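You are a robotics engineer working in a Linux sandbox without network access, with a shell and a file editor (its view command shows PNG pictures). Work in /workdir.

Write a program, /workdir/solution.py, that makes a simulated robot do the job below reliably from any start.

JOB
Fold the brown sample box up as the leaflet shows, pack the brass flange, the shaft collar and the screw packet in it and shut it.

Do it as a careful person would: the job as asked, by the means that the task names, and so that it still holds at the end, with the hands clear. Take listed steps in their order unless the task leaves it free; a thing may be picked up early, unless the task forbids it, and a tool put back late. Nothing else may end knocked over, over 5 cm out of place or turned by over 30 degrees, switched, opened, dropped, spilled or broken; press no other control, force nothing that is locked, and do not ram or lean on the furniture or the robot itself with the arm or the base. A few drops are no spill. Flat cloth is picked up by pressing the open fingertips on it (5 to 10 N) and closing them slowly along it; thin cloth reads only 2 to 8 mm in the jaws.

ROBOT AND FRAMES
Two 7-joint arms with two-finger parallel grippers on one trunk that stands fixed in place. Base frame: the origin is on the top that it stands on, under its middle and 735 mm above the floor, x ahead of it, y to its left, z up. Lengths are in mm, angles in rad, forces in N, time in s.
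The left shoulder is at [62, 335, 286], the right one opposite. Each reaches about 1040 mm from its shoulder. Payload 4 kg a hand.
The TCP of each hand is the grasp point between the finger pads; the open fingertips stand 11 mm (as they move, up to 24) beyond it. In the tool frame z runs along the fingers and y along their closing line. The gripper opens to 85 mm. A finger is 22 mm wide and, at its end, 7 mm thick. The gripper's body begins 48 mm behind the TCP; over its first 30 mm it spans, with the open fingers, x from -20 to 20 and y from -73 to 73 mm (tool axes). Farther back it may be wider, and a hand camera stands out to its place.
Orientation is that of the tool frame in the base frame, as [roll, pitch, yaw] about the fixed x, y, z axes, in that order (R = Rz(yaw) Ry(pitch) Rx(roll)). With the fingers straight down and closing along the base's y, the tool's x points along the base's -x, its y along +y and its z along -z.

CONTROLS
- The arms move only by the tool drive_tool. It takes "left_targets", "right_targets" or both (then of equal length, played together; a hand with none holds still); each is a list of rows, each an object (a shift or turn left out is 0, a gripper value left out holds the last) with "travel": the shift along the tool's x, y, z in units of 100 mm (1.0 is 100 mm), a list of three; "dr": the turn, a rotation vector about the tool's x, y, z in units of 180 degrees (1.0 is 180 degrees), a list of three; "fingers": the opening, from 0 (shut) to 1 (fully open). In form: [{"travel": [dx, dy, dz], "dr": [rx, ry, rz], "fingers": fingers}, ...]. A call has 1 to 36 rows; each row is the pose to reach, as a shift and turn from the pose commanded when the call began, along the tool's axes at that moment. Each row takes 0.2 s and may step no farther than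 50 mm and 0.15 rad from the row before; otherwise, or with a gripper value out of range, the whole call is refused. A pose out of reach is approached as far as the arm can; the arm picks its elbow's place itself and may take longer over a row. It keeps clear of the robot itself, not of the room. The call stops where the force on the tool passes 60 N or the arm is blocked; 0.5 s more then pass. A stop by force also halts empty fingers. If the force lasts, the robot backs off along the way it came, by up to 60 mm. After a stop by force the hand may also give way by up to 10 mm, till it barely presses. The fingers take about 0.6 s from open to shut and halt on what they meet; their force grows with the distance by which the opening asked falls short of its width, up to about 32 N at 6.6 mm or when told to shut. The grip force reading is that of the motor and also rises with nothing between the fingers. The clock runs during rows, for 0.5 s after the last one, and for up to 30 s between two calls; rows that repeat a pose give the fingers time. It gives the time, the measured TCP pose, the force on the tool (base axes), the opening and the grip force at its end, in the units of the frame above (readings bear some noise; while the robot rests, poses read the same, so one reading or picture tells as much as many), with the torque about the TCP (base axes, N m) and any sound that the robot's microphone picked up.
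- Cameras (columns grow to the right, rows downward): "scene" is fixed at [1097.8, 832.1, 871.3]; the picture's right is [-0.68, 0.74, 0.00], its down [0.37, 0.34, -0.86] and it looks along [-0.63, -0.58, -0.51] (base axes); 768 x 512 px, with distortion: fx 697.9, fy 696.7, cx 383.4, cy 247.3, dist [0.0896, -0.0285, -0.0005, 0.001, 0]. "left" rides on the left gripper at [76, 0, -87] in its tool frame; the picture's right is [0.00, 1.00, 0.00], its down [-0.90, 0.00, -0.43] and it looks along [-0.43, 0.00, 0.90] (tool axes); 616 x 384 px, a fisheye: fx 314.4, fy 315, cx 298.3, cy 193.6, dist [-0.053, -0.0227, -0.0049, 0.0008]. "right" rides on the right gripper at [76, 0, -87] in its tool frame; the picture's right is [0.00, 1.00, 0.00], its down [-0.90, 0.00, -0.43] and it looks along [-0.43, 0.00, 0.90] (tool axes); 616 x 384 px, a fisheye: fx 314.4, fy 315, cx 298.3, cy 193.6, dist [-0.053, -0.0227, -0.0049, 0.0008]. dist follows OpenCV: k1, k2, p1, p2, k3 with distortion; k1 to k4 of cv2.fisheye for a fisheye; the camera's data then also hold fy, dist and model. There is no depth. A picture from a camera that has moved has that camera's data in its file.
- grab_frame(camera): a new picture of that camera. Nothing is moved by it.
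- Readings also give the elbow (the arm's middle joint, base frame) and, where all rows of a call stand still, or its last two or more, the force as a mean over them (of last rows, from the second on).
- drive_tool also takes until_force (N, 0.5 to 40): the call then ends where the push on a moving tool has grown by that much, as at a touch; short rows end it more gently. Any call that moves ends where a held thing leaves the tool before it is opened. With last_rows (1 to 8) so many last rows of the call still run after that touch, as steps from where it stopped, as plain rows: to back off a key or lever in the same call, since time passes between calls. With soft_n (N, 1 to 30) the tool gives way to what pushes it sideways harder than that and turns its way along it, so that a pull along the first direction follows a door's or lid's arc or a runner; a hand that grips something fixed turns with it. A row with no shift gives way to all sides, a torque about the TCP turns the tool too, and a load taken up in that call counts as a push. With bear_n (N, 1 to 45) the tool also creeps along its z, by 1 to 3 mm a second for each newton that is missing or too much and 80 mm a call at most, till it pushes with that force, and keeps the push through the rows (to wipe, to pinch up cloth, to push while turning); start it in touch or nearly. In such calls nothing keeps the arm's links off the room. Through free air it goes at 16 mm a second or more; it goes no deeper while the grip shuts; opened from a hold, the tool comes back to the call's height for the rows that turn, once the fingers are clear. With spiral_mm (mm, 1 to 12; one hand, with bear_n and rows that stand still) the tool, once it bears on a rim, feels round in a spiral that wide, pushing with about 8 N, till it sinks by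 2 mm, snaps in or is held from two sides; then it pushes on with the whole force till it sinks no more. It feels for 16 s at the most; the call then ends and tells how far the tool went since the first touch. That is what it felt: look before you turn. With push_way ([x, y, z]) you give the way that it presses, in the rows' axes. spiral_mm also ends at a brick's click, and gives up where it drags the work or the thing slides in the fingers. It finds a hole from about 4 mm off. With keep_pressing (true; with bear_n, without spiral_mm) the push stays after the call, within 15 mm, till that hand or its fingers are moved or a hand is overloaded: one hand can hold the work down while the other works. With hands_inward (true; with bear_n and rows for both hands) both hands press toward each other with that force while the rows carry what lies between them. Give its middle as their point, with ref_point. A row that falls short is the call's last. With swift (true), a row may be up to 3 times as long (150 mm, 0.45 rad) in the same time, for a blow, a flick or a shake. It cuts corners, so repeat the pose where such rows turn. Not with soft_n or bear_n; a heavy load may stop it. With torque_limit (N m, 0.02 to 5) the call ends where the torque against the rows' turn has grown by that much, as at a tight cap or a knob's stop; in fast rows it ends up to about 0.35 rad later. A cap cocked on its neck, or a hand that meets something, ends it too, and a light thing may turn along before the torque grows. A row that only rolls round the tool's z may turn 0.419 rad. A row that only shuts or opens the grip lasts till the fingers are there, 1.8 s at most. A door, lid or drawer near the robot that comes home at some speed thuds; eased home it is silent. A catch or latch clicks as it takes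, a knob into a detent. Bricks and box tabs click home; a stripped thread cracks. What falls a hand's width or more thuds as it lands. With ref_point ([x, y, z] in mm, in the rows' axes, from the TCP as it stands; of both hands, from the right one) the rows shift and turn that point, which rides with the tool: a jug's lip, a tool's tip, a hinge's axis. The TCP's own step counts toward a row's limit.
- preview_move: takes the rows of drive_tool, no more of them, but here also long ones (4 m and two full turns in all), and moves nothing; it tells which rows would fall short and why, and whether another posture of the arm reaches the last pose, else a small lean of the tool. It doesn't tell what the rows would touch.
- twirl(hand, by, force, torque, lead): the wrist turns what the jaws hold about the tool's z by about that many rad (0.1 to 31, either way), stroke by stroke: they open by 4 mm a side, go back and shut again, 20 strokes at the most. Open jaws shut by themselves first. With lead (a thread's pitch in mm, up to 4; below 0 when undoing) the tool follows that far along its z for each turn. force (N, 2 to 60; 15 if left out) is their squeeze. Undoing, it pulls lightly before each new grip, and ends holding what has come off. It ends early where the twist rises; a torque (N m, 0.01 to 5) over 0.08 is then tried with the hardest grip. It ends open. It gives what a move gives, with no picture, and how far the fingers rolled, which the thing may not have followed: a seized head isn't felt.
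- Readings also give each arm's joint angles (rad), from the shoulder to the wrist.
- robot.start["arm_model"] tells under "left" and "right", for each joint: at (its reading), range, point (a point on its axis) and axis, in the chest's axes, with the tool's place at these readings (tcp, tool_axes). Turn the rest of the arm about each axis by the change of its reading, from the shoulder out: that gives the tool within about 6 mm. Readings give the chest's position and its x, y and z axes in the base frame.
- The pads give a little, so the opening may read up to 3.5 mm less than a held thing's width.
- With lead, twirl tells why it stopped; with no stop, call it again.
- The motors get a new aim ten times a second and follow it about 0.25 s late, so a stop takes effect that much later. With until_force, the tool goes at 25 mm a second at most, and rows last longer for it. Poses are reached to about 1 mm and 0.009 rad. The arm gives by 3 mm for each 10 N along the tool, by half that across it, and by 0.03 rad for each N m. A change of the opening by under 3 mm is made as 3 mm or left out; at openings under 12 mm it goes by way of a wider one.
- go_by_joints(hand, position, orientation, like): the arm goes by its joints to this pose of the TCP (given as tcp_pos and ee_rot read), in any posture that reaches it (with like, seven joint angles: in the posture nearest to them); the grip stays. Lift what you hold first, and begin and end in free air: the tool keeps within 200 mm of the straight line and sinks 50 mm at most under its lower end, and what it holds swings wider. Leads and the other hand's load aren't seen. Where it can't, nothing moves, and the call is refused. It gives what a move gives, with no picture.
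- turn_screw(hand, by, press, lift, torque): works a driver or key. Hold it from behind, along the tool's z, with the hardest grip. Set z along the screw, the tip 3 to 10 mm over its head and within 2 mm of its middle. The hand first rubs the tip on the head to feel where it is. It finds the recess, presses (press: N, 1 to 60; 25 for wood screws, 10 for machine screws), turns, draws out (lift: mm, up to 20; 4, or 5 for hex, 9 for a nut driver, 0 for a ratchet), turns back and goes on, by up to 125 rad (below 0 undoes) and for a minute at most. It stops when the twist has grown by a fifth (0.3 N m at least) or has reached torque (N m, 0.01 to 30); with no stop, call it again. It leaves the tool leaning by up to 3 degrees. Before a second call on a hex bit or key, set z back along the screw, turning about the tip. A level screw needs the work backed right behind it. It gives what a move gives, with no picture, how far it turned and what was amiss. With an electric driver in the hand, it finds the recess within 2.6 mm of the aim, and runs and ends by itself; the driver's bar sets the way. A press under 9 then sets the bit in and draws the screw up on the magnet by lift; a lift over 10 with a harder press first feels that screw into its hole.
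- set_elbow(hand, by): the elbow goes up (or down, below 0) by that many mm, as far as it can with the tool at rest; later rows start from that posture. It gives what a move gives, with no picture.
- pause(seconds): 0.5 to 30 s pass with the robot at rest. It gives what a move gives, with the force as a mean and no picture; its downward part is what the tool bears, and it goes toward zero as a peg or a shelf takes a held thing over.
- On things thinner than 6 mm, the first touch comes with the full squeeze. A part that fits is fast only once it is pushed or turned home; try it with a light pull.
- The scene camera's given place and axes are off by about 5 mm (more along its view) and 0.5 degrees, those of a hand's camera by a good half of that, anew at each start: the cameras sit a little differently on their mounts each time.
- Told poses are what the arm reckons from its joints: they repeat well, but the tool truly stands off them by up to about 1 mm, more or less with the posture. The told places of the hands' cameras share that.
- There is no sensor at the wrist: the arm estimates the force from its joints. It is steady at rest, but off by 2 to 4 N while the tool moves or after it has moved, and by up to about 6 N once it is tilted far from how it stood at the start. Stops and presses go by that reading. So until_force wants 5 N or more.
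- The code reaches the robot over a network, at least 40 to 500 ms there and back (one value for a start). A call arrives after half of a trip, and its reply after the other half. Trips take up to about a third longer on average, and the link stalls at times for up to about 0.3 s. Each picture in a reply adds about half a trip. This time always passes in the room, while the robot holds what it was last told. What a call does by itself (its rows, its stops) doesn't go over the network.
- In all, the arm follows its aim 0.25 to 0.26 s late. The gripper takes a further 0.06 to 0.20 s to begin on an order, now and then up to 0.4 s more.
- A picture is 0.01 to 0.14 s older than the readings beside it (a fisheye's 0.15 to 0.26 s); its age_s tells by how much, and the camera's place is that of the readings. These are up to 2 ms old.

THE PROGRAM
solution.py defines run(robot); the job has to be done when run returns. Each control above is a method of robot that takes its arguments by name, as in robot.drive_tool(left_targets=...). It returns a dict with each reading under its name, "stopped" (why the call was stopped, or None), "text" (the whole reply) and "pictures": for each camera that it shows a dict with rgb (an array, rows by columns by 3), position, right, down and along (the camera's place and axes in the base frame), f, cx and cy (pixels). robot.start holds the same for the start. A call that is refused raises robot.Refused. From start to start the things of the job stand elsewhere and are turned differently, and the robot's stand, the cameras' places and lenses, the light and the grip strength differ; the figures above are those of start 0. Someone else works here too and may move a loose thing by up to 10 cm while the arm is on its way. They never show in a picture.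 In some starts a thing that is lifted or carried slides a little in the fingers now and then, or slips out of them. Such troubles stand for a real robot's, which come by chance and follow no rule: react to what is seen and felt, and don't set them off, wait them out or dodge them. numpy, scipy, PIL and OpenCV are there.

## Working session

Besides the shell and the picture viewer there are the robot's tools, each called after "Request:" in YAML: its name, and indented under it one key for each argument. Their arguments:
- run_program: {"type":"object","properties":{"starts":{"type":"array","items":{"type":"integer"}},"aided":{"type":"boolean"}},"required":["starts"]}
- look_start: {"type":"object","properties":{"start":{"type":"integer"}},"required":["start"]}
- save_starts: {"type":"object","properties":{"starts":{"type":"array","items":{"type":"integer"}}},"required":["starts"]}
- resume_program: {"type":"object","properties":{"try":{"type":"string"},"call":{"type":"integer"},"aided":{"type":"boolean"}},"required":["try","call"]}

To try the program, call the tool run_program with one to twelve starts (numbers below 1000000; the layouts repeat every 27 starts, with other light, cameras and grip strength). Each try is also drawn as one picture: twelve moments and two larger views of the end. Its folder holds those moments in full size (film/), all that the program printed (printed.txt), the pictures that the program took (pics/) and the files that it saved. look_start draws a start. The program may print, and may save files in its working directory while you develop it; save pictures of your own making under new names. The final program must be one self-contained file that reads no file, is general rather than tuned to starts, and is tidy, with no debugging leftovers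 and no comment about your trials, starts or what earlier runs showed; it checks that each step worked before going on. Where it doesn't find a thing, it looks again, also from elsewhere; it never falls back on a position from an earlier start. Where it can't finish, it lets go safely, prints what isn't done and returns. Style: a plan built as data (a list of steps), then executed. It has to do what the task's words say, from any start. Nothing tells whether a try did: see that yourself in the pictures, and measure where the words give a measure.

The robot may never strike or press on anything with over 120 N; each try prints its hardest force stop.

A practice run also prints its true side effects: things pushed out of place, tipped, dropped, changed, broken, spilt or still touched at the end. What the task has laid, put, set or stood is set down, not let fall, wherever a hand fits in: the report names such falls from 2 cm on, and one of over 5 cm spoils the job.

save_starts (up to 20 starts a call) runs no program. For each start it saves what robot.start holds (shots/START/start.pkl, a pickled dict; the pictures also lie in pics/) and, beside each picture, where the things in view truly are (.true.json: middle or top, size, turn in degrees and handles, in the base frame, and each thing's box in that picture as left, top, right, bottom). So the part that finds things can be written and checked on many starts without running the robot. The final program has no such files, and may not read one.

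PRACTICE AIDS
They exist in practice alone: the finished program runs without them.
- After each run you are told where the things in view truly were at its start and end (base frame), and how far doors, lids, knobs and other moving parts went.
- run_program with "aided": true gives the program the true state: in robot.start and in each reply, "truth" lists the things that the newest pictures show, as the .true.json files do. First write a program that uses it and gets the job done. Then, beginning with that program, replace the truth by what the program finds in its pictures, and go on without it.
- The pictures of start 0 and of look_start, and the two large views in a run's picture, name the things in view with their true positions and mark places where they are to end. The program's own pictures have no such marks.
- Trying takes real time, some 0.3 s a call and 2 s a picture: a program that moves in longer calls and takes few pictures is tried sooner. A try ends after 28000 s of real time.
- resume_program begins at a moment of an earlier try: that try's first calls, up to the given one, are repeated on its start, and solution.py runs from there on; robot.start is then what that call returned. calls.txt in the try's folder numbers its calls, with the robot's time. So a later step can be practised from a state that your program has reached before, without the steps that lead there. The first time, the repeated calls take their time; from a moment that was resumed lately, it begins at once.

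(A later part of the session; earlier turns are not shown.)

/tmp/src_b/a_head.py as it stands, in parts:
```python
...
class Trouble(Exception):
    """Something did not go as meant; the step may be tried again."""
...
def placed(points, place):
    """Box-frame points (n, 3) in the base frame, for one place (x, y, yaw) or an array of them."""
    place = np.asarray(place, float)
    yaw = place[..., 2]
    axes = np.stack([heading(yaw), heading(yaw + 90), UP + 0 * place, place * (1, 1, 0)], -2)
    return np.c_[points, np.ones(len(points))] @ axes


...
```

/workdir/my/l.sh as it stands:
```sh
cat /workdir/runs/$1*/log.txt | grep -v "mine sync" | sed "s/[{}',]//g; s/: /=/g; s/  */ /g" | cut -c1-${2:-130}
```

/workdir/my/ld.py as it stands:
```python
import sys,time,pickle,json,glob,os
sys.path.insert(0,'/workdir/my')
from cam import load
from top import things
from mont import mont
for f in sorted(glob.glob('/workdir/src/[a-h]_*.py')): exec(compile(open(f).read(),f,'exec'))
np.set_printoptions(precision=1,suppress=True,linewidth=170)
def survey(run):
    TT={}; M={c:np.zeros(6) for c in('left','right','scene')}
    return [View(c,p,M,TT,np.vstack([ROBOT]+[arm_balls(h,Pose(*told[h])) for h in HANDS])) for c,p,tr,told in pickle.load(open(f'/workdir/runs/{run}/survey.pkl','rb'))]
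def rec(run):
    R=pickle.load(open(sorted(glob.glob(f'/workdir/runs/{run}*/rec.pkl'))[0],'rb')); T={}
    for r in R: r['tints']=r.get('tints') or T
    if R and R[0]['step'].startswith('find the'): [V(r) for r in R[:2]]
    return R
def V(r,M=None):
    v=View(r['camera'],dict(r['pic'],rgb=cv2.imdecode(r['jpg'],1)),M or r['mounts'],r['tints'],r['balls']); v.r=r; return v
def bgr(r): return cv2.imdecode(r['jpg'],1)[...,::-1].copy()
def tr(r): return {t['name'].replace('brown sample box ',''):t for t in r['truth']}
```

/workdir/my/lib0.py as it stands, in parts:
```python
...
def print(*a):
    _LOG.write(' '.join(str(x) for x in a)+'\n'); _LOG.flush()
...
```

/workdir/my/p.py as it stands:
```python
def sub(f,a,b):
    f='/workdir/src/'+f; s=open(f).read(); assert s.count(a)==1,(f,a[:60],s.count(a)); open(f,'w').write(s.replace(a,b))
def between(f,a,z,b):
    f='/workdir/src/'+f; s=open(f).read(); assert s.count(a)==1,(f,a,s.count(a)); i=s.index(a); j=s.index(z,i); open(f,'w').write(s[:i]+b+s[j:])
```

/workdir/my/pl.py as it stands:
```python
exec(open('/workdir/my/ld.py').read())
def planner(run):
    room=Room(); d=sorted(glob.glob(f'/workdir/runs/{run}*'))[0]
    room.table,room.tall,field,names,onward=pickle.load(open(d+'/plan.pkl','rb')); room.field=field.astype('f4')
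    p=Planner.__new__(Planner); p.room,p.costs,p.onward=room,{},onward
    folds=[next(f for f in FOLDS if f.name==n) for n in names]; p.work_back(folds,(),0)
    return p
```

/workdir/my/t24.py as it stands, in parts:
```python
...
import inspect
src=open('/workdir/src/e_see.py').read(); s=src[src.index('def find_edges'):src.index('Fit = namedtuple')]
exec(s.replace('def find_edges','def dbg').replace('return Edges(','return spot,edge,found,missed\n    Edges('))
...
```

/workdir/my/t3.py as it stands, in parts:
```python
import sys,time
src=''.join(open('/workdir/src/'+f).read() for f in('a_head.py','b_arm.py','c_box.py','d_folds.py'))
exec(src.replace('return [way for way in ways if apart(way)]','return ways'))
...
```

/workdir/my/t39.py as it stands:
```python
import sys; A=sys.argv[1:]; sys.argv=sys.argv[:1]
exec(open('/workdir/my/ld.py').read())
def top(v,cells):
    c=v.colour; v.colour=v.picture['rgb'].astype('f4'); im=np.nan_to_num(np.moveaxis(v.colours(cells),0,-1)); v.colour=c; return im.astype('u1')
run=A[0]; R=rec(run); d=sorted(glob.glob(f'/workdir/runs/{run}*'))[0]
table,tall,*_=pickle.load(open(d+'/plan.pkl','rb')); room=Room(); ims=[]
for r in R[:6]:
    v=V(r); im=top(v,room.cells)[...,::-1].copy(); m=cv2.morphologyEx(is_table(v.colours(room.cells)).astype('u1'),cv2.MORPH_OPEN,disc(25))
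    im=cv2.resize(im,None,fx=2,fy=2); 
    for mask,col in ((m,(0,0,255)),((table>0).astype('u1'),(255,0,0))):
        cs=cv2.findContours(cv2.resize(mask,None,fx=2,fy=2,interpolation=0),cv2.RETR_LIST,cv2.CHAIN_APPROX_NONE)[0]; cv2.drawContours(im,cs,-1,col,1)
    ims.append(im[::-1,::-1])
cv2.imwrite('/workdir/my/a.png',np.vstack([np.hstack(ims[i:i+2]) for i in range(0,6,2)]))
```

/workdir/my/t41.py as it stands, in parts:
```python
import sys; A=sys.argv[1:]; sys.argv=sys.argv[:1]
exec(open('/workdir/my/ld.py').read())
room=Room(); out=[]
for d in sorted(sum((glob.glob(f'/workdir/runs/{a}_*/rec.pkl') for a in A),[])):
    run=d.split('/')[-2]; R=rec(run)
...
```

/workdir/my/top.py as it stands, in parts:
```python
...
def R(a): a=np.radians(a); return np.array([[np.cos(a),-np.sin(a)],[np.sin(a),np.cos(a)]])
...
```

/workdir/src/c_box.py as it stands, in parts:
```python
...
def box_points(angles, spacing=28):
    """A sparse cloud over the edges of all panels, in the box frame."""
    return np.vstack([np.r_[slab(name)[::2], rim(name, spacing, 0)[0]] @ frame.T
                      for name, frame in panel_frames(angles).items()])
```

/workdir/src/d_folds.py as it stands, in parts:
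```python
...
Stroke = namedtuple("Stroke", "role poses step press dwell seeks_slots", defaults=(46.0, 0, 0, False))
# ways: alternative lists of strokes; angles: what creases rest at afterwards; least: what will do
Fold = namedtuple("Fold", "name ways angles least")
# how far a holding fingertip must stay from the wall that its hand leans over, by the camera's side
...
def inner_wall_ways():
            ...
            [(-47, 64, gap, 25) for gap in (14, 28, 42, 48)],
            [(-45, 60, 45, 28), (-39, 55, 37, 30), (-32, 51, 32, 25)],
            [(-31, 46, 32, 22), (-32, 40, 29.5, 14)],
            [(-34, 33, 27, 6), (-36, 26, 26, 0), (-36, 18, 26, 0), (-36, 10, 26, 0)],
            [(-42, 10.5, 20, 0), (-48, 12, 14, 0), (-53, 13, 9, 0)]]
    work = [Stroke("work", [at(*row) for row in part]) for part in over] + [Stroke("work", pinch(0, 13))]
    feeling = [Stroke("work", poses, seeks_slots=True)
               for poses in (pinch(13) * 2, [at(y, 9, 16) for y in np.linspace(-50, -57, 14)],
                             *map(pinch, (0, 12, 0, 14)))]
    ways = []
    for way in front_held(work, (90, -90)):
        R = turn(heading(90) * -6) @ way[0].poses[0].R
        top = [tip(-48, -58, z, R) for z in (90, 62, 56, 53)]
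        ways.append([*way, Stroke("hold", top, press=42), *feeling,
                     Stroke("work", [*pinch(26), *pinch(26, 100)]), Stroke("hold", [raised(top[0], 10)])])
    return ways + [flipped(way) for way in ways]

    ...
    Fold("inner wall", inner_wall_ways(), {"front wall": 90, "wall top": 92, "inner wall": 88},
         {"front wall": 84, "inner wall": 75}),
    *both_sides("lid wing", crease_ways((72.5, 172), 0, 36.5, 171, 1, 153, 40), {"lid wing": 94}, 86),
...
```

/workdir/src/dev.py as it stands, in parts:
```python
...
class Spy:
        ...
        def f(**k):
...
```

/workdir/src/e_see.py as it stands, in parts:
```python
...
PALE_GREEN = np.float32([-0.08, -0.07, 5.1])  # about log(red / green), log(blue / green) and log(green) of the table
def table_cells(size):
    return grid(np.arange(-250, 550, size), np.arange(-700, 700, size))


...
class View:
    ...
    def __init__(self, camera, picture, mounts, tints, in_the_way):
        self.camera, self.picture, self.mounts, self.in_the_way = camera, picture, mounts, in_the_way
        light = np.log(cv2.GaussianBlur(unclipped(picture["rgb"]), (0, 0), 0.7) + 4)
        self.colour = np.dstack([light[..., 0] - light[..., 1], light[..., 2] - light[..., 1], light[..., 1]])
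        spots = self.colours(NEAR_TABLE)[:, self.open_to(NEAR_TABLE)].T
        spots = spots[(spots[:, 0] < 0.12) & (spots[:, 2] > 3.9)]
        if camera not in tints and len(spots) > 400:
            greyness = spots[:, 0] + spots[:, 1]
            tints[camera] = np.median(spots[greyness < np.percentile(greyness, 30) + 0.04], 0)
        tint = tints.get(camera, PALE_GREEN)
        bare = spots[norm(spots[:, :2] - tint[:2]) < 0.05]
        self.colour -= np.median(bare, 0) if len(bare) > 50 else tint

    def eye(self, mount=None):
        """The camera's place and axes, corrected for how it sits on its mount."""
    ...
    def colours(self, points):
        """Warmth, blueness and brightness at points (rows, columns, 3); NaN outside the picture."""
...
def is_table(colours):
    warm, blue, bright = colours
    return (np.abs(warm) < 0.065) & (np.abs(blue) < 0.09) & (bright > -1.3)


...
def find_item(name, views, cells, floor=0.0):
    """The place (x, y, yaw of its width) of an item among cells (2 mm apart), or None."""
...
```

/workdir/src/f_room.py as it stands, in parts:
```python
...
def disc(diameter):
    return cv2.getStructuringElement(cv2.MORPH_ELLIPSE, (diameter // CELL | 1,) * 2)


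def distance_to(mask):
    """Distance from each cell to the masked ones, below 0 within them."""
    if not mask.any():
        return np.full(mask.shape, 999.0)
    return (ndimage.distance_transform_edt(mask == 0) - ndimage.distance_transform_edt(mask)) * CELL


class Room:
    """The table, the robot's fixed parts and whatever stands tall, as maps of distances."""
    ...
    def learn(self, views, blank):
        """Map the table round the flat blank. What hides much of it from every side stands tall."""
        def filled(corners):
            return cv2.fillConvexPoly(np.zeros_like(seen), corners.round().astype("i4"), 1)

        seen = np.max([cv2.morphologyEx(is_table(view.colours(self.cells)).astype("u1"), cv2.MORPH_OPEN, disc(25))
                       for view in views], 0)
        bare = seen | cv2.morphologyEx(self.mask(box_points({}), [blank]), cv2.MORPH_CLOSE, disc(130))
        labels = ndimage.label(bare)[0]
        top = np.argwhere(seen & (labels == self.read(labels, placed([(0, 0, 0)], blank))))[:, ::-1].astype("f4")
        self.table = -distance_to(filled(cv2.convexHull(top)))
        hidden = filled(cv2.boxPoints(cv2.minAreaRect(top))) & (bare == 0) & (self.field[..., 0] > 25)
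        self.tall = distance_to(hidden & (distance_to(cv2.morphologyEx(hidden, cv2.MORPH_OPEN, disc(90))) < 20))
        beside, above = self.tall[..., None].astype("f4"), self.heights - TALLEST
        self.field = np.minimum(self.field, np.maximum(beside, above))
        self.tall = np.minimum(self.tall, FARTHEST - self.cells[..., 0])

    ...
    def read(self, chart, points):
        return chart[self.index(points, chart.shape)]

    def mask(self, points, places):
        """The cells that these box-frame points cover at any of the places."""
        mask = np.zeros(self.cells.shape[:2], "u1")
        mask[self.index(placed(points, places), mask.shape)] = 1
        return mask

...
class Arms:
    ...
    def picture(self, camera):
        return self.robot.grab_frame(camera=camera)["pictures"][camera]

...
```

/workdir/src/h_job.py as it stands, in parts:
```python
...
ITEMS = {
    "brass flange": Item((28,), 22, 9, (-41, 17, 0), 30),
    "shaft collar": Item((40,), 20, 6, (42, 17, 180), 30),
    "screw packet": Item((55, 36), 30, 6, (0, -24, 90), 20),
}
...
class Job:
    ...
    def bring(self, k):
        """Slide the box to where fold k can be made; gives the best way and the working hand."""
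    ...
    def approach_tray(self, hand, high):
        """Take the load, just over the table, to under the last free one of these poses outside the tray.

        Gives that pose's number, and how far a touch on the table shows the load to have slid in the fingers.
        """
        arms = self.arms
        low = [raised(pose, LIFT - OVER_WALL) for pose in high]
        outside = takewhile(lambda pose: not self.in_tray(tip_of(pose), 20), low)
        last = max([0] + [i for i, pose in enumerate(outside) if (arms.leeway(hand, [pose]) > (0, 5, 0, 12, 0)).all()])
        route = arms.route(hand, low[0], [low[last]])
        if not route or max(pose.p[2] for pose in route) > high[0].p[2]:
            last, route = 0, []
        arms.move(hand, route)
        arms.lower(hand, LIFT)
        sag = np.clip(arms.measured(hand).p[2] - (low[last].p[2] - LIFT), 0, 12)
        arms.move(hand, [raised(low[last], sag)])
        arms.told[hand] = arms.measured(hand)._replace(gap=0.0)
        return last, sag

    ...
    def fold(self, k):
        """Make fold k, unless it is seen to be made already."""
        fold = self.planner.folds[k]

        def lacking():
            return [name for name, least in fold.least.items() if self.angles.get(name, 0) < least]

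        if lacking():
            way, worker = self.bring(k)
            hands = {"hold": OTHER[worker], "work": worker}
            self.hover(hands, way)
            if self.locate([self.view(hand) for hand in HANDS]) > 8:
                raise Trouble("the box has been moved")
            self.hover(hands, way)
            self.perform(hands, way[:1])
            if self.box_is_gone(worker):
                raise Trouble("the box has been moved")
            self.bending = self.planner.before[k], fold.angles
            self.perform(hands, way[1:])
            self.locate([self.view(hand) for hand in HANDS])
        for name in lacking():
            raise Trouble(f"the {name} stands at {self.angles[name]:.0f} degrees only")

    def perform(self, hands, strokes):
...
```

```bash
cd /workdir; sh my/l.sh 087 140; ls runs/086_start98/film runs/086_start98/pics | head -30; ls runs/086_start98
```

```text
 way 220 1 right margin 26
 loc 224 v1 [257.1 65.6 20.1] err [-0.9 0.6 0.1] moved 0.2 260/6/0.29
 pressed [-12.9 25.6 3.2] [0.7 2.7 31.2] 
#228 s1w v2 [ 49 -49 64] F [-1 -5 0] o0 iw=39 wt=14 fw=91 rfe=90 lfe=91 rs=92 ls=92 lbe=88 rbe=88 |=[258 65 20]
#230 s2w v3 [ 50 -68 55] F [-2 1 2] o49 iw=45 wt=13 fw=90 lfe=90
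#232 s3w v4 [ 50 -48 45] F [ 0 -5 3] o32 iw=68 wt=26 fw=91 rfe=91 lfe=91
#234 s4w v5 [ 50 -48 38] F [ 0 -2 3] o30 iw=88 wt=27
 STOP 235 drive_tool stopped in row 4 (right hand)=the held thing left the tool; the commanded pose is now the
#237 s5w v6 [ 51 -50 14] F [-1 -3 5] o27 iw=127 wt=24 fw=90 rfe=90 lfe=90
#239 s6w v7 [ 52 -55 13] F [ 2 1 -5] o16 iw=132 wt=35 fw=91
#241 s7w v8 [ 51 -58 13] F [ 2 0 -7] o10 iw=124 wt=53
#243 s8h v9 [-11 26 89] F [-1 0 -2] o0 iw=122 wt=58 |=[257 66 20]
 pressed [-48.5 -59. 51.1] [-2.5 5.1 43.2] iw=119 wt=60 fw=91 rfe=90 lfe=90 rs=92 ls=92 lbe=88 rbe=88
#248 s10w v11 [ 50 -57 11] F [-1 1 0] o13 iw=108 wt=70 fw=90 bw=-1 |=[257 65 21]
#250 s10w v12 [ 50 -57 11] F [-1 1 0] o13 
#252 s10w v13 [ 50 -57 11] F [-1 1 0] o13 
#254 s10w v14 [ 50 -57 11] F [-1 1 0] o13 rbe=87
#256 s10w v15 [ 50 -57 11] F [-1 1 0] o13 
#258 s10w v16 [ 50 -57 11] F [-1 1 0] o13 
#260 s11w v17 [ 50 -57 10] F [-1 0 1] o16 
#262 s11w v18 [ 50 -57 10] F [-1 0 1] o16 
#264 s11w v19 [ 51 -59 10] F [ 0 -1 1] o16 
#266 s11w v20 [ 51 -58 10] F [ 0 -1 1] o16 
#268 s11w v21 [ 50 -59 10] F [1 0 0] o16 
#270 s11w v22 [ 50 -60 10] F [1 1 1] o16 
#272 s11w v23 [ 50 -60 10] F [1 1 1] o16 
#274 s11w v24 [ 51 -61 10] F [0 1 0] o16 
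#276 s11w v25 [ 50 -61 10] F [-1 2 1] o16 
#278 s11w v26 [ 50 -61 10] F [-2 3 1] o16 
#280 s11w v27 [ 50 -61 11] F [-2 4 1] o16 
#282 s11w v28 [ 50 -62 11] F [-2 4 1] o17 |=[257 65 20]
#284 s11w v29 [ 50 -62 10] F [-3 5 0] o17 |=[258 65 20]
#286 s11w v30 [ 50 -62 10] F [-2 4 0] o17 
#288 s12w v31 [ 50 -61 10] F [-3 -3 0] o10 iw=109 wt=71 bw=0 |=[258 64 20]
#290 s13w v32 [ 51 -59 11] F [ 0 -2 1] o13 iw=107 wt=72 bw=-1
#292 s14w v33 [ 51 -60 11] F [-1 -3 1] o9 iw=102 wt=79
 HEARD 293 heard=click click
#294 s15w v34 [ 50 -58 11] F [-2 -3 -1] o15 iw=86 wt=95
#296 s16w v35 [ 51 -58 101] F [1 0 0] o26 iw=85 wt=96 |=[258 64 21]
#298 s17h v36 [-47 -56 80] F [-1 1 0] o0 iw=86 wt=93 fw=89 bw=0 |=[257 65 20]
runs/086_start98/film:
00_0s.png
01_43s.png
02_75s.png
03_149s.png
04_191s.png
05_295s.png
06_385s.png
07_533s.png
08_670s.png
09_920s.png
10_1077s.png
11_1196s.png

runs/086_start98/pics:
000_left.json
000_left.png
000_right.json
000_right.png
000_scene.json
000_scene.png
016_left.json
016_left.png
019_right.json
019_right.png
022_left.json
022_left.png
025_right.json
025_right.png
027_left.json
calls.txt
film
film.png
log.txt
pics
plan.pkl
printed.txt
rec.pkl
solution.py
states.pkl
```

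```bash
cd /workdir; sh my/l.sh 086_start93 150 | sed -n '/^pack the shaft/,$p' | head -60; echo; sh my/l.sh 086_start100 150 | grep -v -E "^ (loc|mine|true|way)"
```

```text
pack the shaft collar [call 281 t=656 real=987]
 transfer 281 collar left lean 0 w 40 [410.4 139.7 210. ] -> [213.9 -62.1 341.4]
 find 283 v71 collar [410.4 139.7 0. ] err [1.4 0.7] 
 grip 286 left 40.0 25.9 [410.7 139.8 6.1] [0.6 -1.7 -0.4]
 there 292 v73 [(40 0) (127 0)] [0.1 1.6 0.4] [array([312.7 38. 17.8])]
 there 295 v75 [(94 3) (136 0)] [0.1 1.6 0.4] [array([213.9 -62.1 55.5])]
 find 301 v76 collar [213.9 -60.1 0. ] err [-2.1 1.9] 
 loc 303 v78 [259.3 -59.2 161.3] err [0.3 1.8 0.3] moved 0.3 279/1/0.29
pack the screw packet [call 303 t=683 real=1019]
 transfer 303 packet right lean 30 w 36 [ 25.6 -462.4 192.5] -> [ 130. -600. 90.]
 find 306 v79 packet [ 22.7 -460.3 12.5] err [-0.3 3.7] 0.5288057327270508
 grip 310 right 35.1 25.2 [ 20.4 -455.6 11.5] [0.2 -1.7 1.7]
 find 317 v80 packet [ 130. -601. 90.] err [4. 0.] 0.0
 transfer 317 packet right lean 0 w 55 [ 130. -601. 90.] -> [266.9 -36.5 251.3]
 find 319 v81 packet [ 126. -598. 90.] err [0. 3.] 0.0
 grip 322 right 54.0 25.3 [ 126.5 -598. 6.3] [1.2 -0.7 1.4]
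 JOINTS 325 left [0.5 0.27 1.42 1.72 -0.27 1.39 -0.26]
 TROUBLE 325 no free way for the right hand
 JOINTS 329 left [0.5 0.27 1.42 1.72 -0.27 1.39 -0.26]
 loc 336 v83 [259.6 -60.1 161.2] err [0.6 0.9 0.2] moved 0.9 357/1/0.27
 find 338 v84 packet [ 124. -599. 90.] err [-2. 2.] 0.0
pack the screw packet [call 338 t=799 real=1150]
 transfer 338 packet right lean 0 w 55 [ 124. -599. 270.] -> [ 130. -600. 240.]
 find 340 v85 packet [ 127. -598. 90.] err [1. 3.] 0.0
 grip 343 right 54.0 26.1 [ 127.2 -598.6 5.7] [0.5 -0.1 0.2]
 find 351 v86 packet [ 130.6 -600.6 59. ] err [1.6 2.4] -0.9637603759765625
 transfer 351 packet right lean 0 w 55 [ 130.6 -600.6 59. ] -> [267.3 -37.4 251.2]
 find 354 v87 packet [ 130.5 -600.6 60.3] err [1.5 2.4] 0.2551155090332031
 grip 357 right 54.0 25.9 [ 130.4 -600. 5.5] [1.0 0.4 1.2]
 TROUBLE 360 no free way for the right hand
 loc 369 v89 [259.6 -60.2 161.2] err [0.6 0.8 0.2] moved 0.1 360/2/0.27
 find 371 v90 packet [ 127.5 -599.6 60.3] err [-1.5 3.4] 0.2551155090332031
pack the screw packet [call 371 t=894 real=1255]
 transfer 371 packet right lean 0 w 55 [ 127.5 -599.6 240.3] -> [ 130. -600. 150.]
 find 374 v91 packet [ 130.3 -601.1 60.3] err [1.3 1.9] 0.2551155090332031
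 grip 377 right 54.0 25.4 [ 130.4 -599.9 5.5] [1.3 0.0 1.4]
 find 385 v92 packet [ 129. -599.3 150.3] err [ 2. -1.3] 0.2551155090332031
 transfer 385 packet right lean 0 w 55 [ 129. -599.3 150.3] -> [267.3 -37.5 251.2]
 find 387 v93 packet [ 125.9 -596. 150.6] err [-1.1 2. ] 0.6422462463378906
 grip 390 right 54.3 25.8 [ 126.6 -595.6 6.6] [0.2 1.1 5.1]
 TROUBLE 393 no free way for the right hand
 loc 404 v95 [259.3 -60.5 161.3] err [0.3 0.5 0.3] moved 0.4 358/2/0.28
 find 406 v96 packet [ 126.3 -594.6 150.6] err [-1.7 2.4] 0.6422462463378906
pack the screw packet [call 406 t=1000 real=1360]
 transfer 406 packet right lean 0 w 55 [ 126.3 -594.6 330.6] -> [ 130. -600. 150.]
 find 408 v97 packet [ 126.1 -595.4 150.9] err [-1.9 1.6] 0.9453964233398438
 grip 411 right 54.3 25.6 [ 125.9 -595.9 5.5] [1.5 -1.1 1.3]
 find 419 v98 packet [ 130.1 -600.5 149.7] err [ 2.1 -1.5] -0.2564353942871094
 transfer 419 packet right lean 0 w 55 [ 130.1 -600.5 149.7] -> [267. -37.8 251.3]
 find 421 v99 packet [ 126.4 -597.9 149.5] err [-1.6 1.1] -0.465545654296875
 grip 424 right 54.0 25.3 [ 126.3 -598.1 6.2] [0.6 -0.7 0.9]
 TROUBLE 427 no free way for the right hand
 loc 437 v101 [259.8 -60. 161.3] err [0.8 1. 0.3] moved 0.8 354/1/0.30
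 find 439 v102 packet [ 127.3 -597.5 149.7] err [-0.7 2.5] -0.2564353942871094
pack the screw packet [call 439 t=1105 real=1462]
 transfer 439 packet right lean 0 w 55 [ 127.3 -597.5 329.7] -> [ 130. -600. 240.]
 find 441 v103 packet [ 126.5 -598.6 149. ] err [-1.5 1.4] -0.9637603759765625
 grip 444 right 54.3 25.5 [ 127.3 -598.7 5.9] [0.2 0.7 1.0]
 find 452 v104 packet [ 131.8 -599.2 60.3] err [1.8 1.8] 0.2551155090332031
 transfer 452 packet right lean 0 w 55 [ 131.8 -599.2 60.3] -> [267.6 -37.2 251.3]

unfold the arms [call 0 t=0 real=3]
 go_by_joints left [-0.57 0.11 0.05 1.7 -0.01 1.33 -0.6]
 go_by_joints right [-0.56 0.1 0.06 1.7 -0.0 1.33 -0.6]
find the blank and the items [call 8 t=24 real=20]
 find 20 v5 flange [ 156. -340. 0.] err [ 1. -6.] 
 find 20 v5 collar [ 250. -348. 0.] err [-1. -1.] 
 find 20 v5 packet [236.8 187.7 114.4] err [-1.2 -2.3] 0.4439544677734375
 survey [ 83.2 -192.6 95.1] err [ 1.2 -2.6 0.1] 187/105/0.32
check the cameras [call 20 t=53 real=84]
 cal [ 81.5 -190.9 95. ] err [-0.5 -0.9 0. ] 253/81/0.22 82/24/0.59 122/49/0.37 0/0/100.00 86/44/0.65 0/3/100.00 46/65/0.81 1080/117/0.22 [-1.45 0.46 
choose where to fold [call 35 t=117 real=228]
fold the right side [call 35 t=117 real=309]
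 transfer 35 collar right lean 40 w 40 [ 250. -348. 270.] -> [ 250. -460. 270.]
 find 38 v10 collar [ 250. -342. 0.] err [-1. 5.] 
 grip 42 right 39.1 36.6 [ 249.9 -336.6 12.2] [1.6 -2.2 -0.5]
 find 49 v11 collar [ 248. -461. 0.] err [-1. 4.] 
 transfer 49 flange right lean 40 w 28 [ 156. -340. 300.] -> [ 190. -560. 210.]
 find 51 v12 flange [ 156. -336. 0.] err [ 1. -2.] 
 grip 54 right 29.3 36.7 [ 152.6 -332.2 15.8] [-0.8 -1.5 -0.4]
 find 62 v13 flange [ 189.3 -559. 0. ] err [-1.7 0. ] 
 drag 62 [ 78.5 150.9]
 drag 74 [37.7 77.2]
fold the left side [call 103 t=311 real=570]
 slide 103 left -76 n=7 -> [ 160. -160. 160.]
 grip 111 left 2.7 31.8 [ 173.1 -109. 26. ] [1.0 -0.3 -0.5]
fold the right front ear [call 140 t=426 real=697]
 slide 140 left -76 n=4 -> [ 180. -100. 140.]
 grip 147 left 2.7 31.6 [ 230.3 -183.4 26.2] [-0.3 0.8 0.7]
fold the left front ear [call 170 t=490 real=759]
 slide 170 left -76 n=4 -> [ 120. -140. 150.]
 grip 177 left 2.7 32.0 [ 236.3 -153.1 25.8] [0.8 0.1 1.0]
fold the right back ear [call 203 t=571 real=846]
fold the left back ear [call 218 t=603 real=880]
 slide 218 left -76 n=3 -> [ 140. -140. 170.]
 grip 225 left 2.7 31.6 [ 186.4 -173.4 25.5] [-0.7 0.3 0.1]
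fold the front wall [call 249 t=685 real=962]
 JOINTS 252 right [0.54 0.46 1.68 1.73 -0.45 1.48 -0.03]
fold the inner wall [call 273 t=813 real=1124]
 slide 273 left -76 n=7 -> [160. -20. 170.]
 grip 280 left 2.7 31.8 [ 211.4 -157.4 25.7] [0.3 -0.4 0.2]
 SHORT 309 left hand out of reach approached as far as the arm can=row 3 (row 3=the arm would meet the robots body; short by 0.0 mm and 0.0 rad)
 HEARD 310 heard=click click
pack the brass flange [call 314 t=912 real=1214]
 transfer 314 flange right lean 0 w 28 [ 189.3 -559. 0. ] -> [ 190. -560. 180.]
 find 317 v73 flange [ 191.3 -559. 0. ] err [0.3 0. ] 
 grip 320 right 29.3 37.0 [ 190.8 -558. 9.4] [0.5 -1.7 -0.5]
 find 328 v74 flange [ 186. -562. 0.] err [-3. -2.] 
 transfer 328 flange right lean 0 w 28 [ 186. -562. 0.] -> [196.1 -40.3 170.1]
 find 330 v75 flange [ 188. -560. 0.] err [-1. 0.] 
 grip 333 right 29.3 36.9 [ 187.8 -560.1 8.8] [-0.2 -2.5 -0.4]
 JOINTS 335 left [0.74 0.23 1.36 1.73 -0.24 1.37 0.22]
 there 339 v77 [(99 0) (15 1)] [-1.4 2.4 0.1] [array([ 188. -560.4 22.3])]
 there 342 v79 [(98 0) (89 7)] [-1.4 2.4 0.1] [array([196.1 -40.3 59.9])]
 find 348 v80 flange [194.1 -40.3 0. ] err [-1.9 0.7] 
pack the shaft collar [call 350 t=1000 real=1317]
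 transfer 350 collar right lean 10 w 40 [ 248. -461. 285.] -> [ 250. -460. 300.]
 find 354 v83 collar [ 248. -463. 0.] err [-1. 2.] 
 grip 358 right 39.9 36.6 [ 247.5 -459.8 6.9] [0.2 -2.1 -1.0]
 find 366 v84 collar [ 250.1 -460.6 0. ] err [-1.9 1.4] 
 transfer 366 collar right lean 10 w 40 [ 250.1 -460.6 285. ] -> [117.3 -28.6 349.9]
 find 369 v85 collar [ 250.1 -458.6 0. ] err [-1.9 3.4] 
 grip 373 right 39.1 36.8 [ 247.9 -454.5 7.6] [0.1 -2.8 -1.1]
 JOINTS 375 left [0.55 0.33 1.55 1.73 -0.34 1.41 -0.17]
 TROUBLE 375 no free way for the right hand
 STOP 376 drive_tool stopped in row 5 (right hand)=the force on the tool changed by as much as was asked; the 
 JOINTS 379 left [0.55 0.33 1.55 1.73 -0.34 1.41 -0.17]
 find 388 v88 collar [ 249.1 -458.9 0. ] err [-0.9 2.1] 
pack the shaft collar [call 388 t=1106 real=1418]
 transfer 388 collar right lean 10 w 40 [ 249.1 -458.9 285. ] -> [ 250. -460. 300.]
 find 391 v89 collar [ 249.1 -458.9 0. ] err [-0.9 2.1] 
 grip 394 right 39.1 36.9 [ 248.2 -455.5 6.7] [0.5 -1.6 -0.6]
 find 401 v90 collar [ 250.1 -458.6 0. ] err [-0.9 3.4] 
 transfer 401 collar right lean 10 w 40 [ 250.1 -458.6 285. ] -> [114.8 -28.2 350. ]
 find 403 v91 collar [ 250.1 -458.6 0. ] err [-0.9 3.4] 
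 grip 406 right 39.9 37.2 [ 248.9 -454.8 7.6] [0.9 -1.5 0.0]
 there 411 v93 [(179 0) (9 7)] [-0.9 0.2 0. ] [array([ 249. -454.7 20.5])]
 there 414 v95 [(135 1) (111 0)] [-0.9 0.2 0. ] [array([111. -27.5 57.2])]
 find 420 v96 collar [115. -27.5 0. ] err [-3. 1.5] 
pack the screw packet [call 422 t=1161 real=1475]
 transfer 422 packet left lean 10 w 55 [236.8 187.7 294.4] -> [163.2 4.2 259.8]
 find 424 v99 packet [235.2 191.4 114.8] err [-2.8 1.4] 0.7751426696777344
 grip 427 left 0.0 28.2 [233.4 195.6 2.4] [-1.3 -0.1 -1.7]
 TROUBLE 427 the screw packet is not rightly in the fingers
 find 438 v102 packet [257.8 260.8 126.9] err [-1.2 4.8] 0.8698959350585938
pack the screw packet [call 438 t=1194 real=1513]
 transfer 438 packet right lean 0 w 55 [257.8 260.8 306.9] -> [162.9 3.7 259.9]
 find 442 v103 packet [260.6 253.4 126.9] err [ 1.6 -2.6] 0.8698997497558594
 grip 446 right 54.0 35.8 [261.1 253.2 5.5] [0.4 -1.4 -0.4]
 there 452 v105 [(89 15) (54 2)] [-1.3 -0.9 -0.1] [array([204.2 110.1 16.2])]
 there 455 v107 [(144 16) (69 0)] [-1.3 -0.9 -0.1] [array([162.9 3.7 53.5])]
 find 461 v108 packet [163. 1.3 79.7] err [-1. -5.7] -0.30484771728515625
fold the right lid wing [call 463 t=1230 real=1543]
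fold the left lid wing [call 483 t=1267 real=1587]
 slide 483 left -76 n=5 -> [220. -20. 130.]
 grip 490 left 2.7 31.2 [233.8 -29.8 25.7] [0.8 0.0 -0.4]
 STOP 507 drive_tool stopped in row 3 (left hand)=the arm was blocked (arm near the other arm); the commanded 
 TROUBLE 507 the right hand was stopped=stopped in row 3 (left hand)=the arm was blocked (arm near th
fold the left lid wing [call 517 t=1352 real=1651]
fold the lid flap [call 537 t=1394 real=1698]
 JOINTS 542 right [0.38 0.22 1.33 1.73 -0.22 1.37 -1.28]
 STOP 549 drive_tool stopped in row 3 (left hand)=the arm was blocked (arm near the other arm); the commanded 
 TROUBLE 549 the right hand was stopped=stopped in row 3 (left hand)=the arm was blocked (arm near th
fold the lid flap [call 559 t=1472 real=1756]
fold the lids crease [call 578 t=1520 real=1802]
 slide 578 right 76 n=10 -> [ 220. 160. -180.]
 grip 583 right 2.7 32.1 [166.2 36.1 24.8] [0.9 -2.2 -0.2]
fold the lid [call 608 t=1603 real=1884]
take the hands away [call 633 t=1673 real=1966]
```

```bash
cd /workdir; for r in 91 99 103 100; do echo == $r; sh my/l.sh 086_start$r 170 | sed -n '/^fold the right lid wing/,/^fold the lids crease/p' | grep -v -E "^ (mine|grip)" | sed 's/ [lr][fb]e=[0-9]*//g; s/ [lr]s=[0-9]*//g' ; done; cat my/t38.py
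```

```text
== 91
fold the right lid wing [call 297 t=640 real=1038]
 way 297 5 left margin 35
 loc 303 v84 [242.6 43.7 10.6] err [ 2.6 -0.3 0.6] moved 2.7 260/7/0.27
 loc 317 v87 [241.3 43.5 10.3] err [ 1.3 -0.5 0.3] moved 1.6 268/0/0.25 268/0/0.24
 true iw=85 wt=93 fw=89 rlw=90 
fold the left lid wing [call 317 t=677 real=1083]
 way 317 0 right margin 31
 loc 322 v89 [239.2 44.6 9.7] err [-0.8 0.6 -0.3] moved 2.7 238/13/0.23
 STOP 331 drive_tool stopped in row 6 (right hand)=the arm was blocked (hand on something outside); the comman
 true iw=85 wt=93 fw=89 rlw=90 
 TROUBLE 331 the right hand was stopped=stopped in row 6 (right hand)=the arm was blocked (hand on so
 loc 347 v94 [271.2 50.1 15.9] err [ 1.2 0.1 -0.1] moved 36.0 99/182/0.91 95/187/1.16 281/37/0.29 306/0/0.29
fold the left lid wing [call 347 t=738 real=1147]
 slide 347 right -76 n=18 -> [ 240. 160. -180.]
 loc 350 v95 [270.3 50. 15.6] err [ 0.3 -0. -0.4] moved 1.2 153/1/0.27
 loc 363 v97 [ 240.9 162. -180.4] err [ 0.9 1. -0.4] moved 2.4 356/0/0.29
 way 363 0 right margin 17
 loc 368 v99 [ 241.7 160.2 -180.9] err [ 1.7 -0.8 -0.9] moved 2.3 219/1/0.36
 loc 382 v102 [ 241.3 160. -180.9] err [ 1.3 -0. -0.9] moved 0.4 188/0/0.39 195/0/0.39
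 true iw=85 wt=93 fw=89 llw=92 rlw=90 
fold the lid flap [call 382 t=811 real=1222]
 way 382 6 right margin 14
 loc 386 v104 [ 240.3 160.2 -180.3] err [ 0.3 0.2 -0.3] moved 1.8 235/8/0.26
 loc 399 v107 [ 241.2 160.2 -180.6] err [1.2 0.2 0.4] moved 1.2 211/5/0.31 210/5/0.32
 true iw=85 wt=93 fw=89 llw=92 lf=69 rlw=90 
fold the lids crease [call 399 t=844 real=1263]
== 99
fold the right lid wing [call 321 t=691 real=1057]
 way 321 5 left margin 25
 loc 326 v88 [258.8 63.6 20. ] err [-0.2 0.6 0. ] moved 1.5 306/2/0.21
 loc 340 v91 [256.3 63. 19.3] err [ 0.3 -0. 0.3] moved 3.2 300/2/0.21 299/2/0.21
 true rlw=91 fw=89 wt=93 iw=85 
fold the left lid wing [call 340 t=739 real=1119]
 way 340 1 right margin 27
 loc 345 v93 [255.7 62.6 18.9] err [-0.3 -0.4 -0.1] moved 1.1 242/1/0.26
 loc 359 v96 [255.7 60.6 13. ] err [-0.3 -1.4 -0. ] moved 15.1 209/42/0.28 245/3/0.23
 true llw=2 rlw=91 fw=89 wt=93 iw=85 
 TROUBLE 359 the left lid wing stands at 1 degrees only
 loc 367 v98 [256.2 61.3 13.2] err [ 0.2 -0.7 0.2] moved 1.0 343/1/0.31
fold the left lid wing [call 367 t=792 real=1177]
 way 367 0 right margin 27
 loc 372 v100 [255.3 61.1 12.9] err [-0.7 -0.9 -0.1] moved 1.1 257/1/0.22
 loc 386 v103 [255.9 61.3 13. ] err [-1.1 -0.7 0. ] moved 0.7 276/4/0.22 274/4/0.22
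 true llw=91 rlw=91 fw=89 wt=93 iw=85 
fold the lid flap [call 386 t=828 real=1217]
 slide 386 right -76 n=14 -> [ 120. 100. -120.]
 loc 388 v104 [256.1 60.7 13.1] err [-0.9 -1.3 0.1] moved 0.7 146/0/0.38
 loc 402 v106 [ 120.9 99.3 -119.8] err [-0.1 0.3 0.2] moved 1.3 363/1/0.25
 way 402 4 right margin 24
 loc 407 v108 [ 121. 98.7 -119.7] err [-0. -0.3 0.3] moved 0.6 244/0/0.27
 loc 420 v111 [ 121.7 98.8 -119.8] err [ 0.7 -0.2 0.2] moved 0.7 206/2/0.32 204/1/0.32
 true llw=91 lf=69 rlw=91 fw=89 wt=93 iw=85 
fold the lids crease [call 420 t=895 real=1290]
== 103
fold the right lid wing [call 279 t=589 real=953]
 way 279 5 left margin 26
 loc 284 v82 [260.6 64. 19.7] err [ 0.6 1. -0.3] moved 1.1 326/0/0.23
 loc 298 v85 [259.9 63.7 19.4] err [-0.1 -0.3 0.4] moved 0.9 323/0/0.22 323/0/0.22
 true rlw=91 fw=89 wt=94 iw=84 
fold the left lid wing [call 298 t=634 real=1010]
 way 298 1 right margin 28
 loc 304 v87 [260.9 64.4 19.6] err [0.9 0.4 0.6] moved 1.2 245/4/0.26
 loc 318 v90 [259.9 63.3 13.7] err [ 0.9 1.3 -0.3] moved 14.8 199/19/0.28 257/1/0.25
 true rlw=90 fw=89 wt=94 iw=84 
 TROUBLE 318 the left lid wing stands at -0 degrees only
 loc 327 v92 [259. 63. 13.7] err [-0. 1. -0.3] moved 0.9 356/3/0.30
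fold the left lid wing [call 327 t=690 real=1070]
 way 327 0 right margin 26
 loc 332 v94 [260.2 62.5 13.8] err [ 1.2 0.5 -0.2] moved 1.3 260/0/0.23
 loc 346 v97 [260.9 62.2 13.8] err [ 1.9 -0.8 -0.2] moved 0.8 262/0/0.22 261/0/0.22
 true llw=92 rlw=90 fw=89 wt=94 iw=84 
fold the lid flap [call 346 t=726 real=1116]
 slide 346 right -76 n=14 -> [ 120. 100. -120.]
 loc 348 v98 [258.9 61.5 13.6] err [-0.1 -1.5 -0.4] moved 2.2 164/1/0.40
 loc 362 v100 [ 120. 99.2 -119.9] err [-1. 1.2 0.1] moved 0.9 384/0/0.25
 way 362 4 right margin 22
 loc 368 v102 [ 121.4 99.5 -120.1] err [ 0.4 1.5 -0.1] moved 1.6 250/4/0.26
 loc 381 v105 [ 121.7 99.2 -119.9] err [0.7 1.2 0.1] moved 0.7 206/3/0.33 203/3/0.34
 true llw=91 lf=69 rlw=90 fw=89 wt=94 iw=84 
fold the lids crease [call 381 t=794 real=1190]
== 100
fold the right lid wing [call 463 t=1230 real=1543]
 way 463 4 left margin 33
 loc 469 v112 [160.7 -19.5 169.7] err [ 0.7 -0.5 -0.3] moved 1.9 215/5/0.37
 loc 483 v115 [159.9 -20.1 170.1] err [-0.1 -1.1 0.1] moved 1.4 209/7/0.33 210/6/0.33
 true iw=85 wt=93 fw=89 rlw=90 
fold the left lid wing [call 483 t=1267 real=1587]
 slide 483 left -76 n=5 -> [220. -20. 130.]
 loc 486 v116 [159. -16.8 170.1] err [-1. 2.2 0.1] moved 3.4 165/3/0.35
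 loc 499 v118 [216.8 -19.6 130.5] err [-1.2 1.4 0.5] moved 3.5 362/3/0.24
 way 499 3 left margin 17
 loc 505 v120 [217.3 -18.9 130.4] err [-0.7 2.1 0.4] moved 0.9 274/2/0.24
 STOP 507 drive_tool stopped in row 3 (left hand)=the arm was blocked (arm near the other arm); the commanded 
 true iw=85 wt=93 fw=89 rlw=90 
 TROUBLE 507 the right hand was stopped=stopped in row 3 (left hand)=the arm was blocked (arm near th
 loc 517 v122 [217.3 -19.6 130.4] err [-0.7 1.4 0.4] moved 0.7 400/3/0.23
fold the left lid wing [call 517 t=1352 real=1651]
 way 517 3 left margin 17
 loc 523 v124 [217. -18.8 130.4] err [-1. 2.2 0.4] moved 0.8 254/4/0.24
 loc 537 v127 [217.6 -18.1 130.4] err [-0.4 2.9 0.4] moved 1.0 267/1/0.23 266/1/0.23
 true iw=85 wt=93 fw=89 rlw=90 llw=91 
fold the lid flap [call 537 t=1394 real=1698]
 way 537 3 left margin 24
 JOINTS 542 right [0.38 0.22 1.33 1.73 -0.22 1.37 -1.28]
 loc 547 v129 [216.7 -18.4 130.2] err [-1.3 2.6 0.2] moved 1.0 246/0/0.30
 STOP 549 drive_tool stopped in row 3 (left hand)=the arm was blocked (arm near the other arm); the commanded 
 true iw=85 wt=93 fw=89 rlw=90 llw=91 
 TROUBLE 549 the right hand was stopped=stopped in row 3 (left hand)=the arm was blocked (arm near th
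 loc 559 v131 [217.1 -19.9 130.2] err [-0.9 1.1 0.2] moved 1.5 403/3/0.24
fold the lid flap [call 559 t=1472 real=1756]
 way 559 3 left margin 24
 loc 565 v133 [216.6 -18.8 130.2] err [-1.4 2.2 0.2] moved 1.2 250/0/0.30
 loc 578 v136 [216.2 -18.7 130.3] err [-1.8 2.3 0.3] moved 0.5 201/0/0.33 204/0/0.33
 true iw=85 wt=93 fw=89 rlw=90 llw=91 lf=69 
fold the lids crease [call 578 t=1520 real=1802]
exec(open('/workdir/my/pl.py').read())
def gaps(fold,wi,worker,place):
    way=fold.ways[wi]; H=[carried(p,place) for p in way[0].poses]; W=[carried(p,place) for p in poses_of(way,'work')]
    def g(a,b):
        A,B=arm_balls(worker,a),arm_balls(OTHER[worker],b); d=norm(A[:,None,:3]-B[:,:3])-A[:,None,3]-B[:,3]; i,j=np.unravel_index(d.argmin(),d.shape); return f'{d.min():.0f}({i},{j})'
    print('hold desc',[g(W[0],h) for h in H]); print('work',[g(w,H[-1]) for w in W[::3]])
P=planner('082_start96'); print([f.name for f in P.folds[:2]])
gaps(P.folds[0],4,'left',np.array([142.7,88.9,-61.5])); gaps(P.folds[0],4,'left',np.array([139.6,102,-61.6]))
print(len(hand_balls(AT_EASE['left'])))
for k in 0,1:
    m=way_margins(P.room,P.folds[k].ways,PLACES).max((0,1)); m=np.minimum(m,box_margin(P.room,{},PLACES)); o=np.argsort(-m)[:14]; print(k,[(PLACES[i].astype(int).tolist(),int(m[i])) for i in o])
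```

```bash
cd /workdir; cat > /tmp/e.py <<'EOF'
exec(open('/workdir/my/p.py').read())
# burnt-out white
sub('e_see.py','''        self.colour -= np.median(bare, 0) if len(bare) > 50 else tint
''','''        self.colour -= np.median(bare, 0) if len(bare) > 50 else tint
        self.colour[(picture["rgb"] > (245, 245, 225)).all(-1), :2] = -PALE_GREEN[:2]  # burnt-out white has no cast
''')
between('f_room.py','''        def filled(corners):''','''        self.tall = distance_to(hidden''','''        def well_filled(counts):
            full = counts > 0.3 * counts.max()
            return np.logical_or.accumulate(full) & np.logical_or.accumulate(full[::-1])[::-1]

        seen = np.max([cv2.morphologyEx(is_table(view.colours(self.cells)).astype("u1"), cv2.MORPH_OPEN, disc(25))
                       for view in views], 0)
        bare = seen | cv2.morphologyEx(self.mask(box_points({}), [blank]), cv2.MORPH_CLOSE, disc(130))
        labels = ndimage.label(bare)[0]
        top = seen & (labels == self.read(labels, placed([(0, 0, 0)], blank)))
        rectangle = np.outer(well_filled(top.sum(1)), well_filled(top.sum(0)))  # leaves out glare on the floor
        hull = cv2.convexHull(np.argwhere(top & rectangle)[:, ::-1].astype("i4"))
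        self.table = -distance_to(cv2.fillConvexPoly(np.zeros_like(seen), hull, 1))
        hidden = rectangle & (bare == 0) & (self.field[..., 0] > 25)
''')
sub('d_folds.py','''*map(pinch, (0, 12, 0, 14)))]''','''*map(pinch, (0, 13) * 7))]''')
sub('d_folds.py','''# ways: alternative lists of strokes; angles: what creases rest at afterwards; least: what will do
Fold = namedtuple("Fold", "name ways angles least")''','''# ways: alternative lists of strokes; angles: what creases rest at afterwards; least: what will do;
# tabs: how many must be heard to click home
Fold = namedtuple("Fold", "name ways angles least tabs", defaults=(0,))''')
sub('d_folds.py','''         {"front wall": 84, "inner wall": 75}),''','''         {"front wall": 84, "inner wall": 75}, tabs=2),''')
between('h_job.py','''        if lacking():
            way, worker''','''            hands = {"hold"''','''        if lacking():
            self.arms.clicks = 0
        if lacking() or self.arms.clicks < fold.tabs:
            way, worker = self.bring(k)
''')
sub('h_job.py','''            self.perform(hands, way[1:])
''','''            self.perform(hands, way[1:])
            if self.arms.clicks < fold.tabs:
                raise Trouble("the tabs have not clicked home")
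''')
sub('h_job.py','''        arms = self.arms
        arms.clicks = 0
''','''        arms = self.arms
''')
EOF
python /tmp/e.py
cat > my/t42.py <<'EOF'
import sys; A=sys.argv[1:]; sys.argv=sys.argv[:1]
exec(open('/workdir/my/ld.py').read())
ims=[]; base=Room(); import copy
for d in sorted(sum((glob.glob(f'/workdir/runs/{a}_*/rec.pkl') for a in A),[])):
    run=d.split('/')[-2]; R=rec(run); room=copy.deepcopy(base)
    views=[V(r) for r in R[:6]]; room.learn(views,R[6]['place'])
    im=np.dstack([(room.table>0)*120,(room.table>0)*160,(room.tall<0)*255]).astype('u1')[::-1,::-1].copy(); cv2.putText(im,run[-3:],(4,16),0,.5,(255,255,255),1); ims.append(im)
    T={}
    for r in R[:6]: T.update(tr(r))
    print(run,*[(lambda f:(f[:2]-T[n]['centre'][:2]).round() if f is not None and n in T else f)(find_item(n,views,table_cells(2))) for n in ITEMS])
cv2.imwrite('/workdir/my/a.png',np.vstack([np.hstack(ims[i:i+4]) for i in range(0,len(ims),4)]))
EOF
python my/t42.py 082 086
```

```text
Traceback (most recent call last):
  File "/workdir/my/t42.py", line 6, in <module>
    views=[V(r) for r in R[:6]]; room.learn(views,R[6]['place'])
                                 ~~~~~~~~~~^^^^^^^^^^^^^^^^^^^^^
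  File "/workdir/src/f_room.py", line 50, in learn
    self.tall = distance_to(hidden & (distance_to(cv2.morphologyEx(hidden, cv2.MORPH_OPEN, disc(90))) < 20))
                                                  ~~~~~~~~~~~~~~~~^^^^^^^^^^^^^^^^^^^^^^^^^^^^^^^^^^
cv2.error: OpenCV(4.12.0) :-1: error: (-5:Bad argument) in function 'morphologyEx'
> Overload resolution failed:
>  - src data type = bool is not supported
>  - Expected Ptr<cv::UMat> for argument 'src'
```

```bash
cd /workdir; cat > /tmp/e.py <<'EOF'
exec(open('/workdir/my/p.py').read())
sub('f_room.py','''hidden = rectangle & (bare == 0) & (self.field[..., 0] > 25)''','''hidden = (1 - bare) & rectangle & (self.field[..., 0] > 25)''')
EOF
python /tmp/e.py; python my/t42.py 082 086
```

```text
082_start81 [7. 1.] [ 4. -2.] [-1.  1.]
082_start82 [ 0. -2.] [-2. -3.] [-1. -0.]
082_start83 [4. 2.] [0. 1.] [5. 8.]
082_start84 [5. 2.] [3. 3.] [1. 1.]
082_start85 [8. 1.] [2. 4.] [1. 7.]
082_start86 [ 2. -2.] [ 1. -2.] [ 2. -1.]
082_start87 [8. 5.] [6. 4.] [0. 0.]
082_start88 [ 5. -3.] [ 1. -4.] [-1. -6.]
082_start89 [1. 3.] [-1.  3.] [-1. -3.]
082_start90 [8. 4.] [4. 4.] [-1. -5.]
082_start96 [7. 0.] [ 3. -1.] [8. 3.]
082_start97 [5. 1.] [-1.  1.] [-1. -4.]
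086_start100 [ 1. -6.] [-1. -1.] [-1. -2.]
086_start101 [ 6. -1.] [ 4. -2.] [6. 4.]
086_start102 [ 2. -1.] [0. 1.] [6. 0.]
086_start103 [ 4. -4.] [-3. -2.] [-0.  4.]
086_start104 [2. 1.] [-2.  2.] [-2. -2.]
086_start91 [5. 2.] [2. 3.] [-1.  4.]
086_start92 [4. 5.] [-1.  5.] [2. 3.]
086_start93 [2. 2.] [-1.  5.] [3. 2.]
086_start94 [8. 1.] [ 7. -3.] [-4. -2.]
086_start95 [ 3. -3.] [-1. -3.] [-1. -0.]
086_start98 [5. 2.] [1. 1.] [-5.  5.]
086_start99 [8. 2.] [0. 1.] [ 4. -3.]
```

View /workdir/my/a.png

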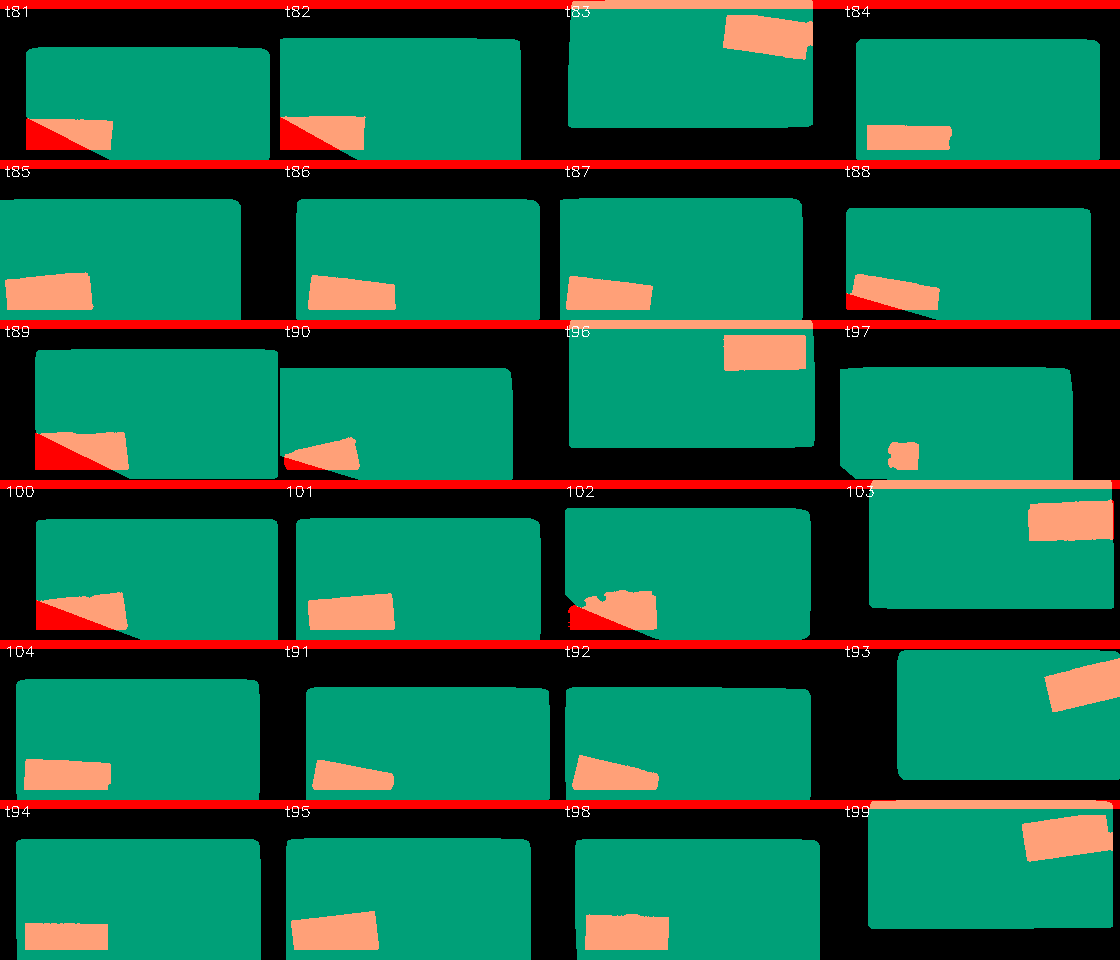

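```bash
cd /workdir; python my/t39.py 082_start97; python - <<'EOF'
import cv2
im=cv2.imread('/workdir/my/a.png'); cv2.imwrite('/workdir/my/a.png',im[:640])
EOF
```

```text
(no output)
```

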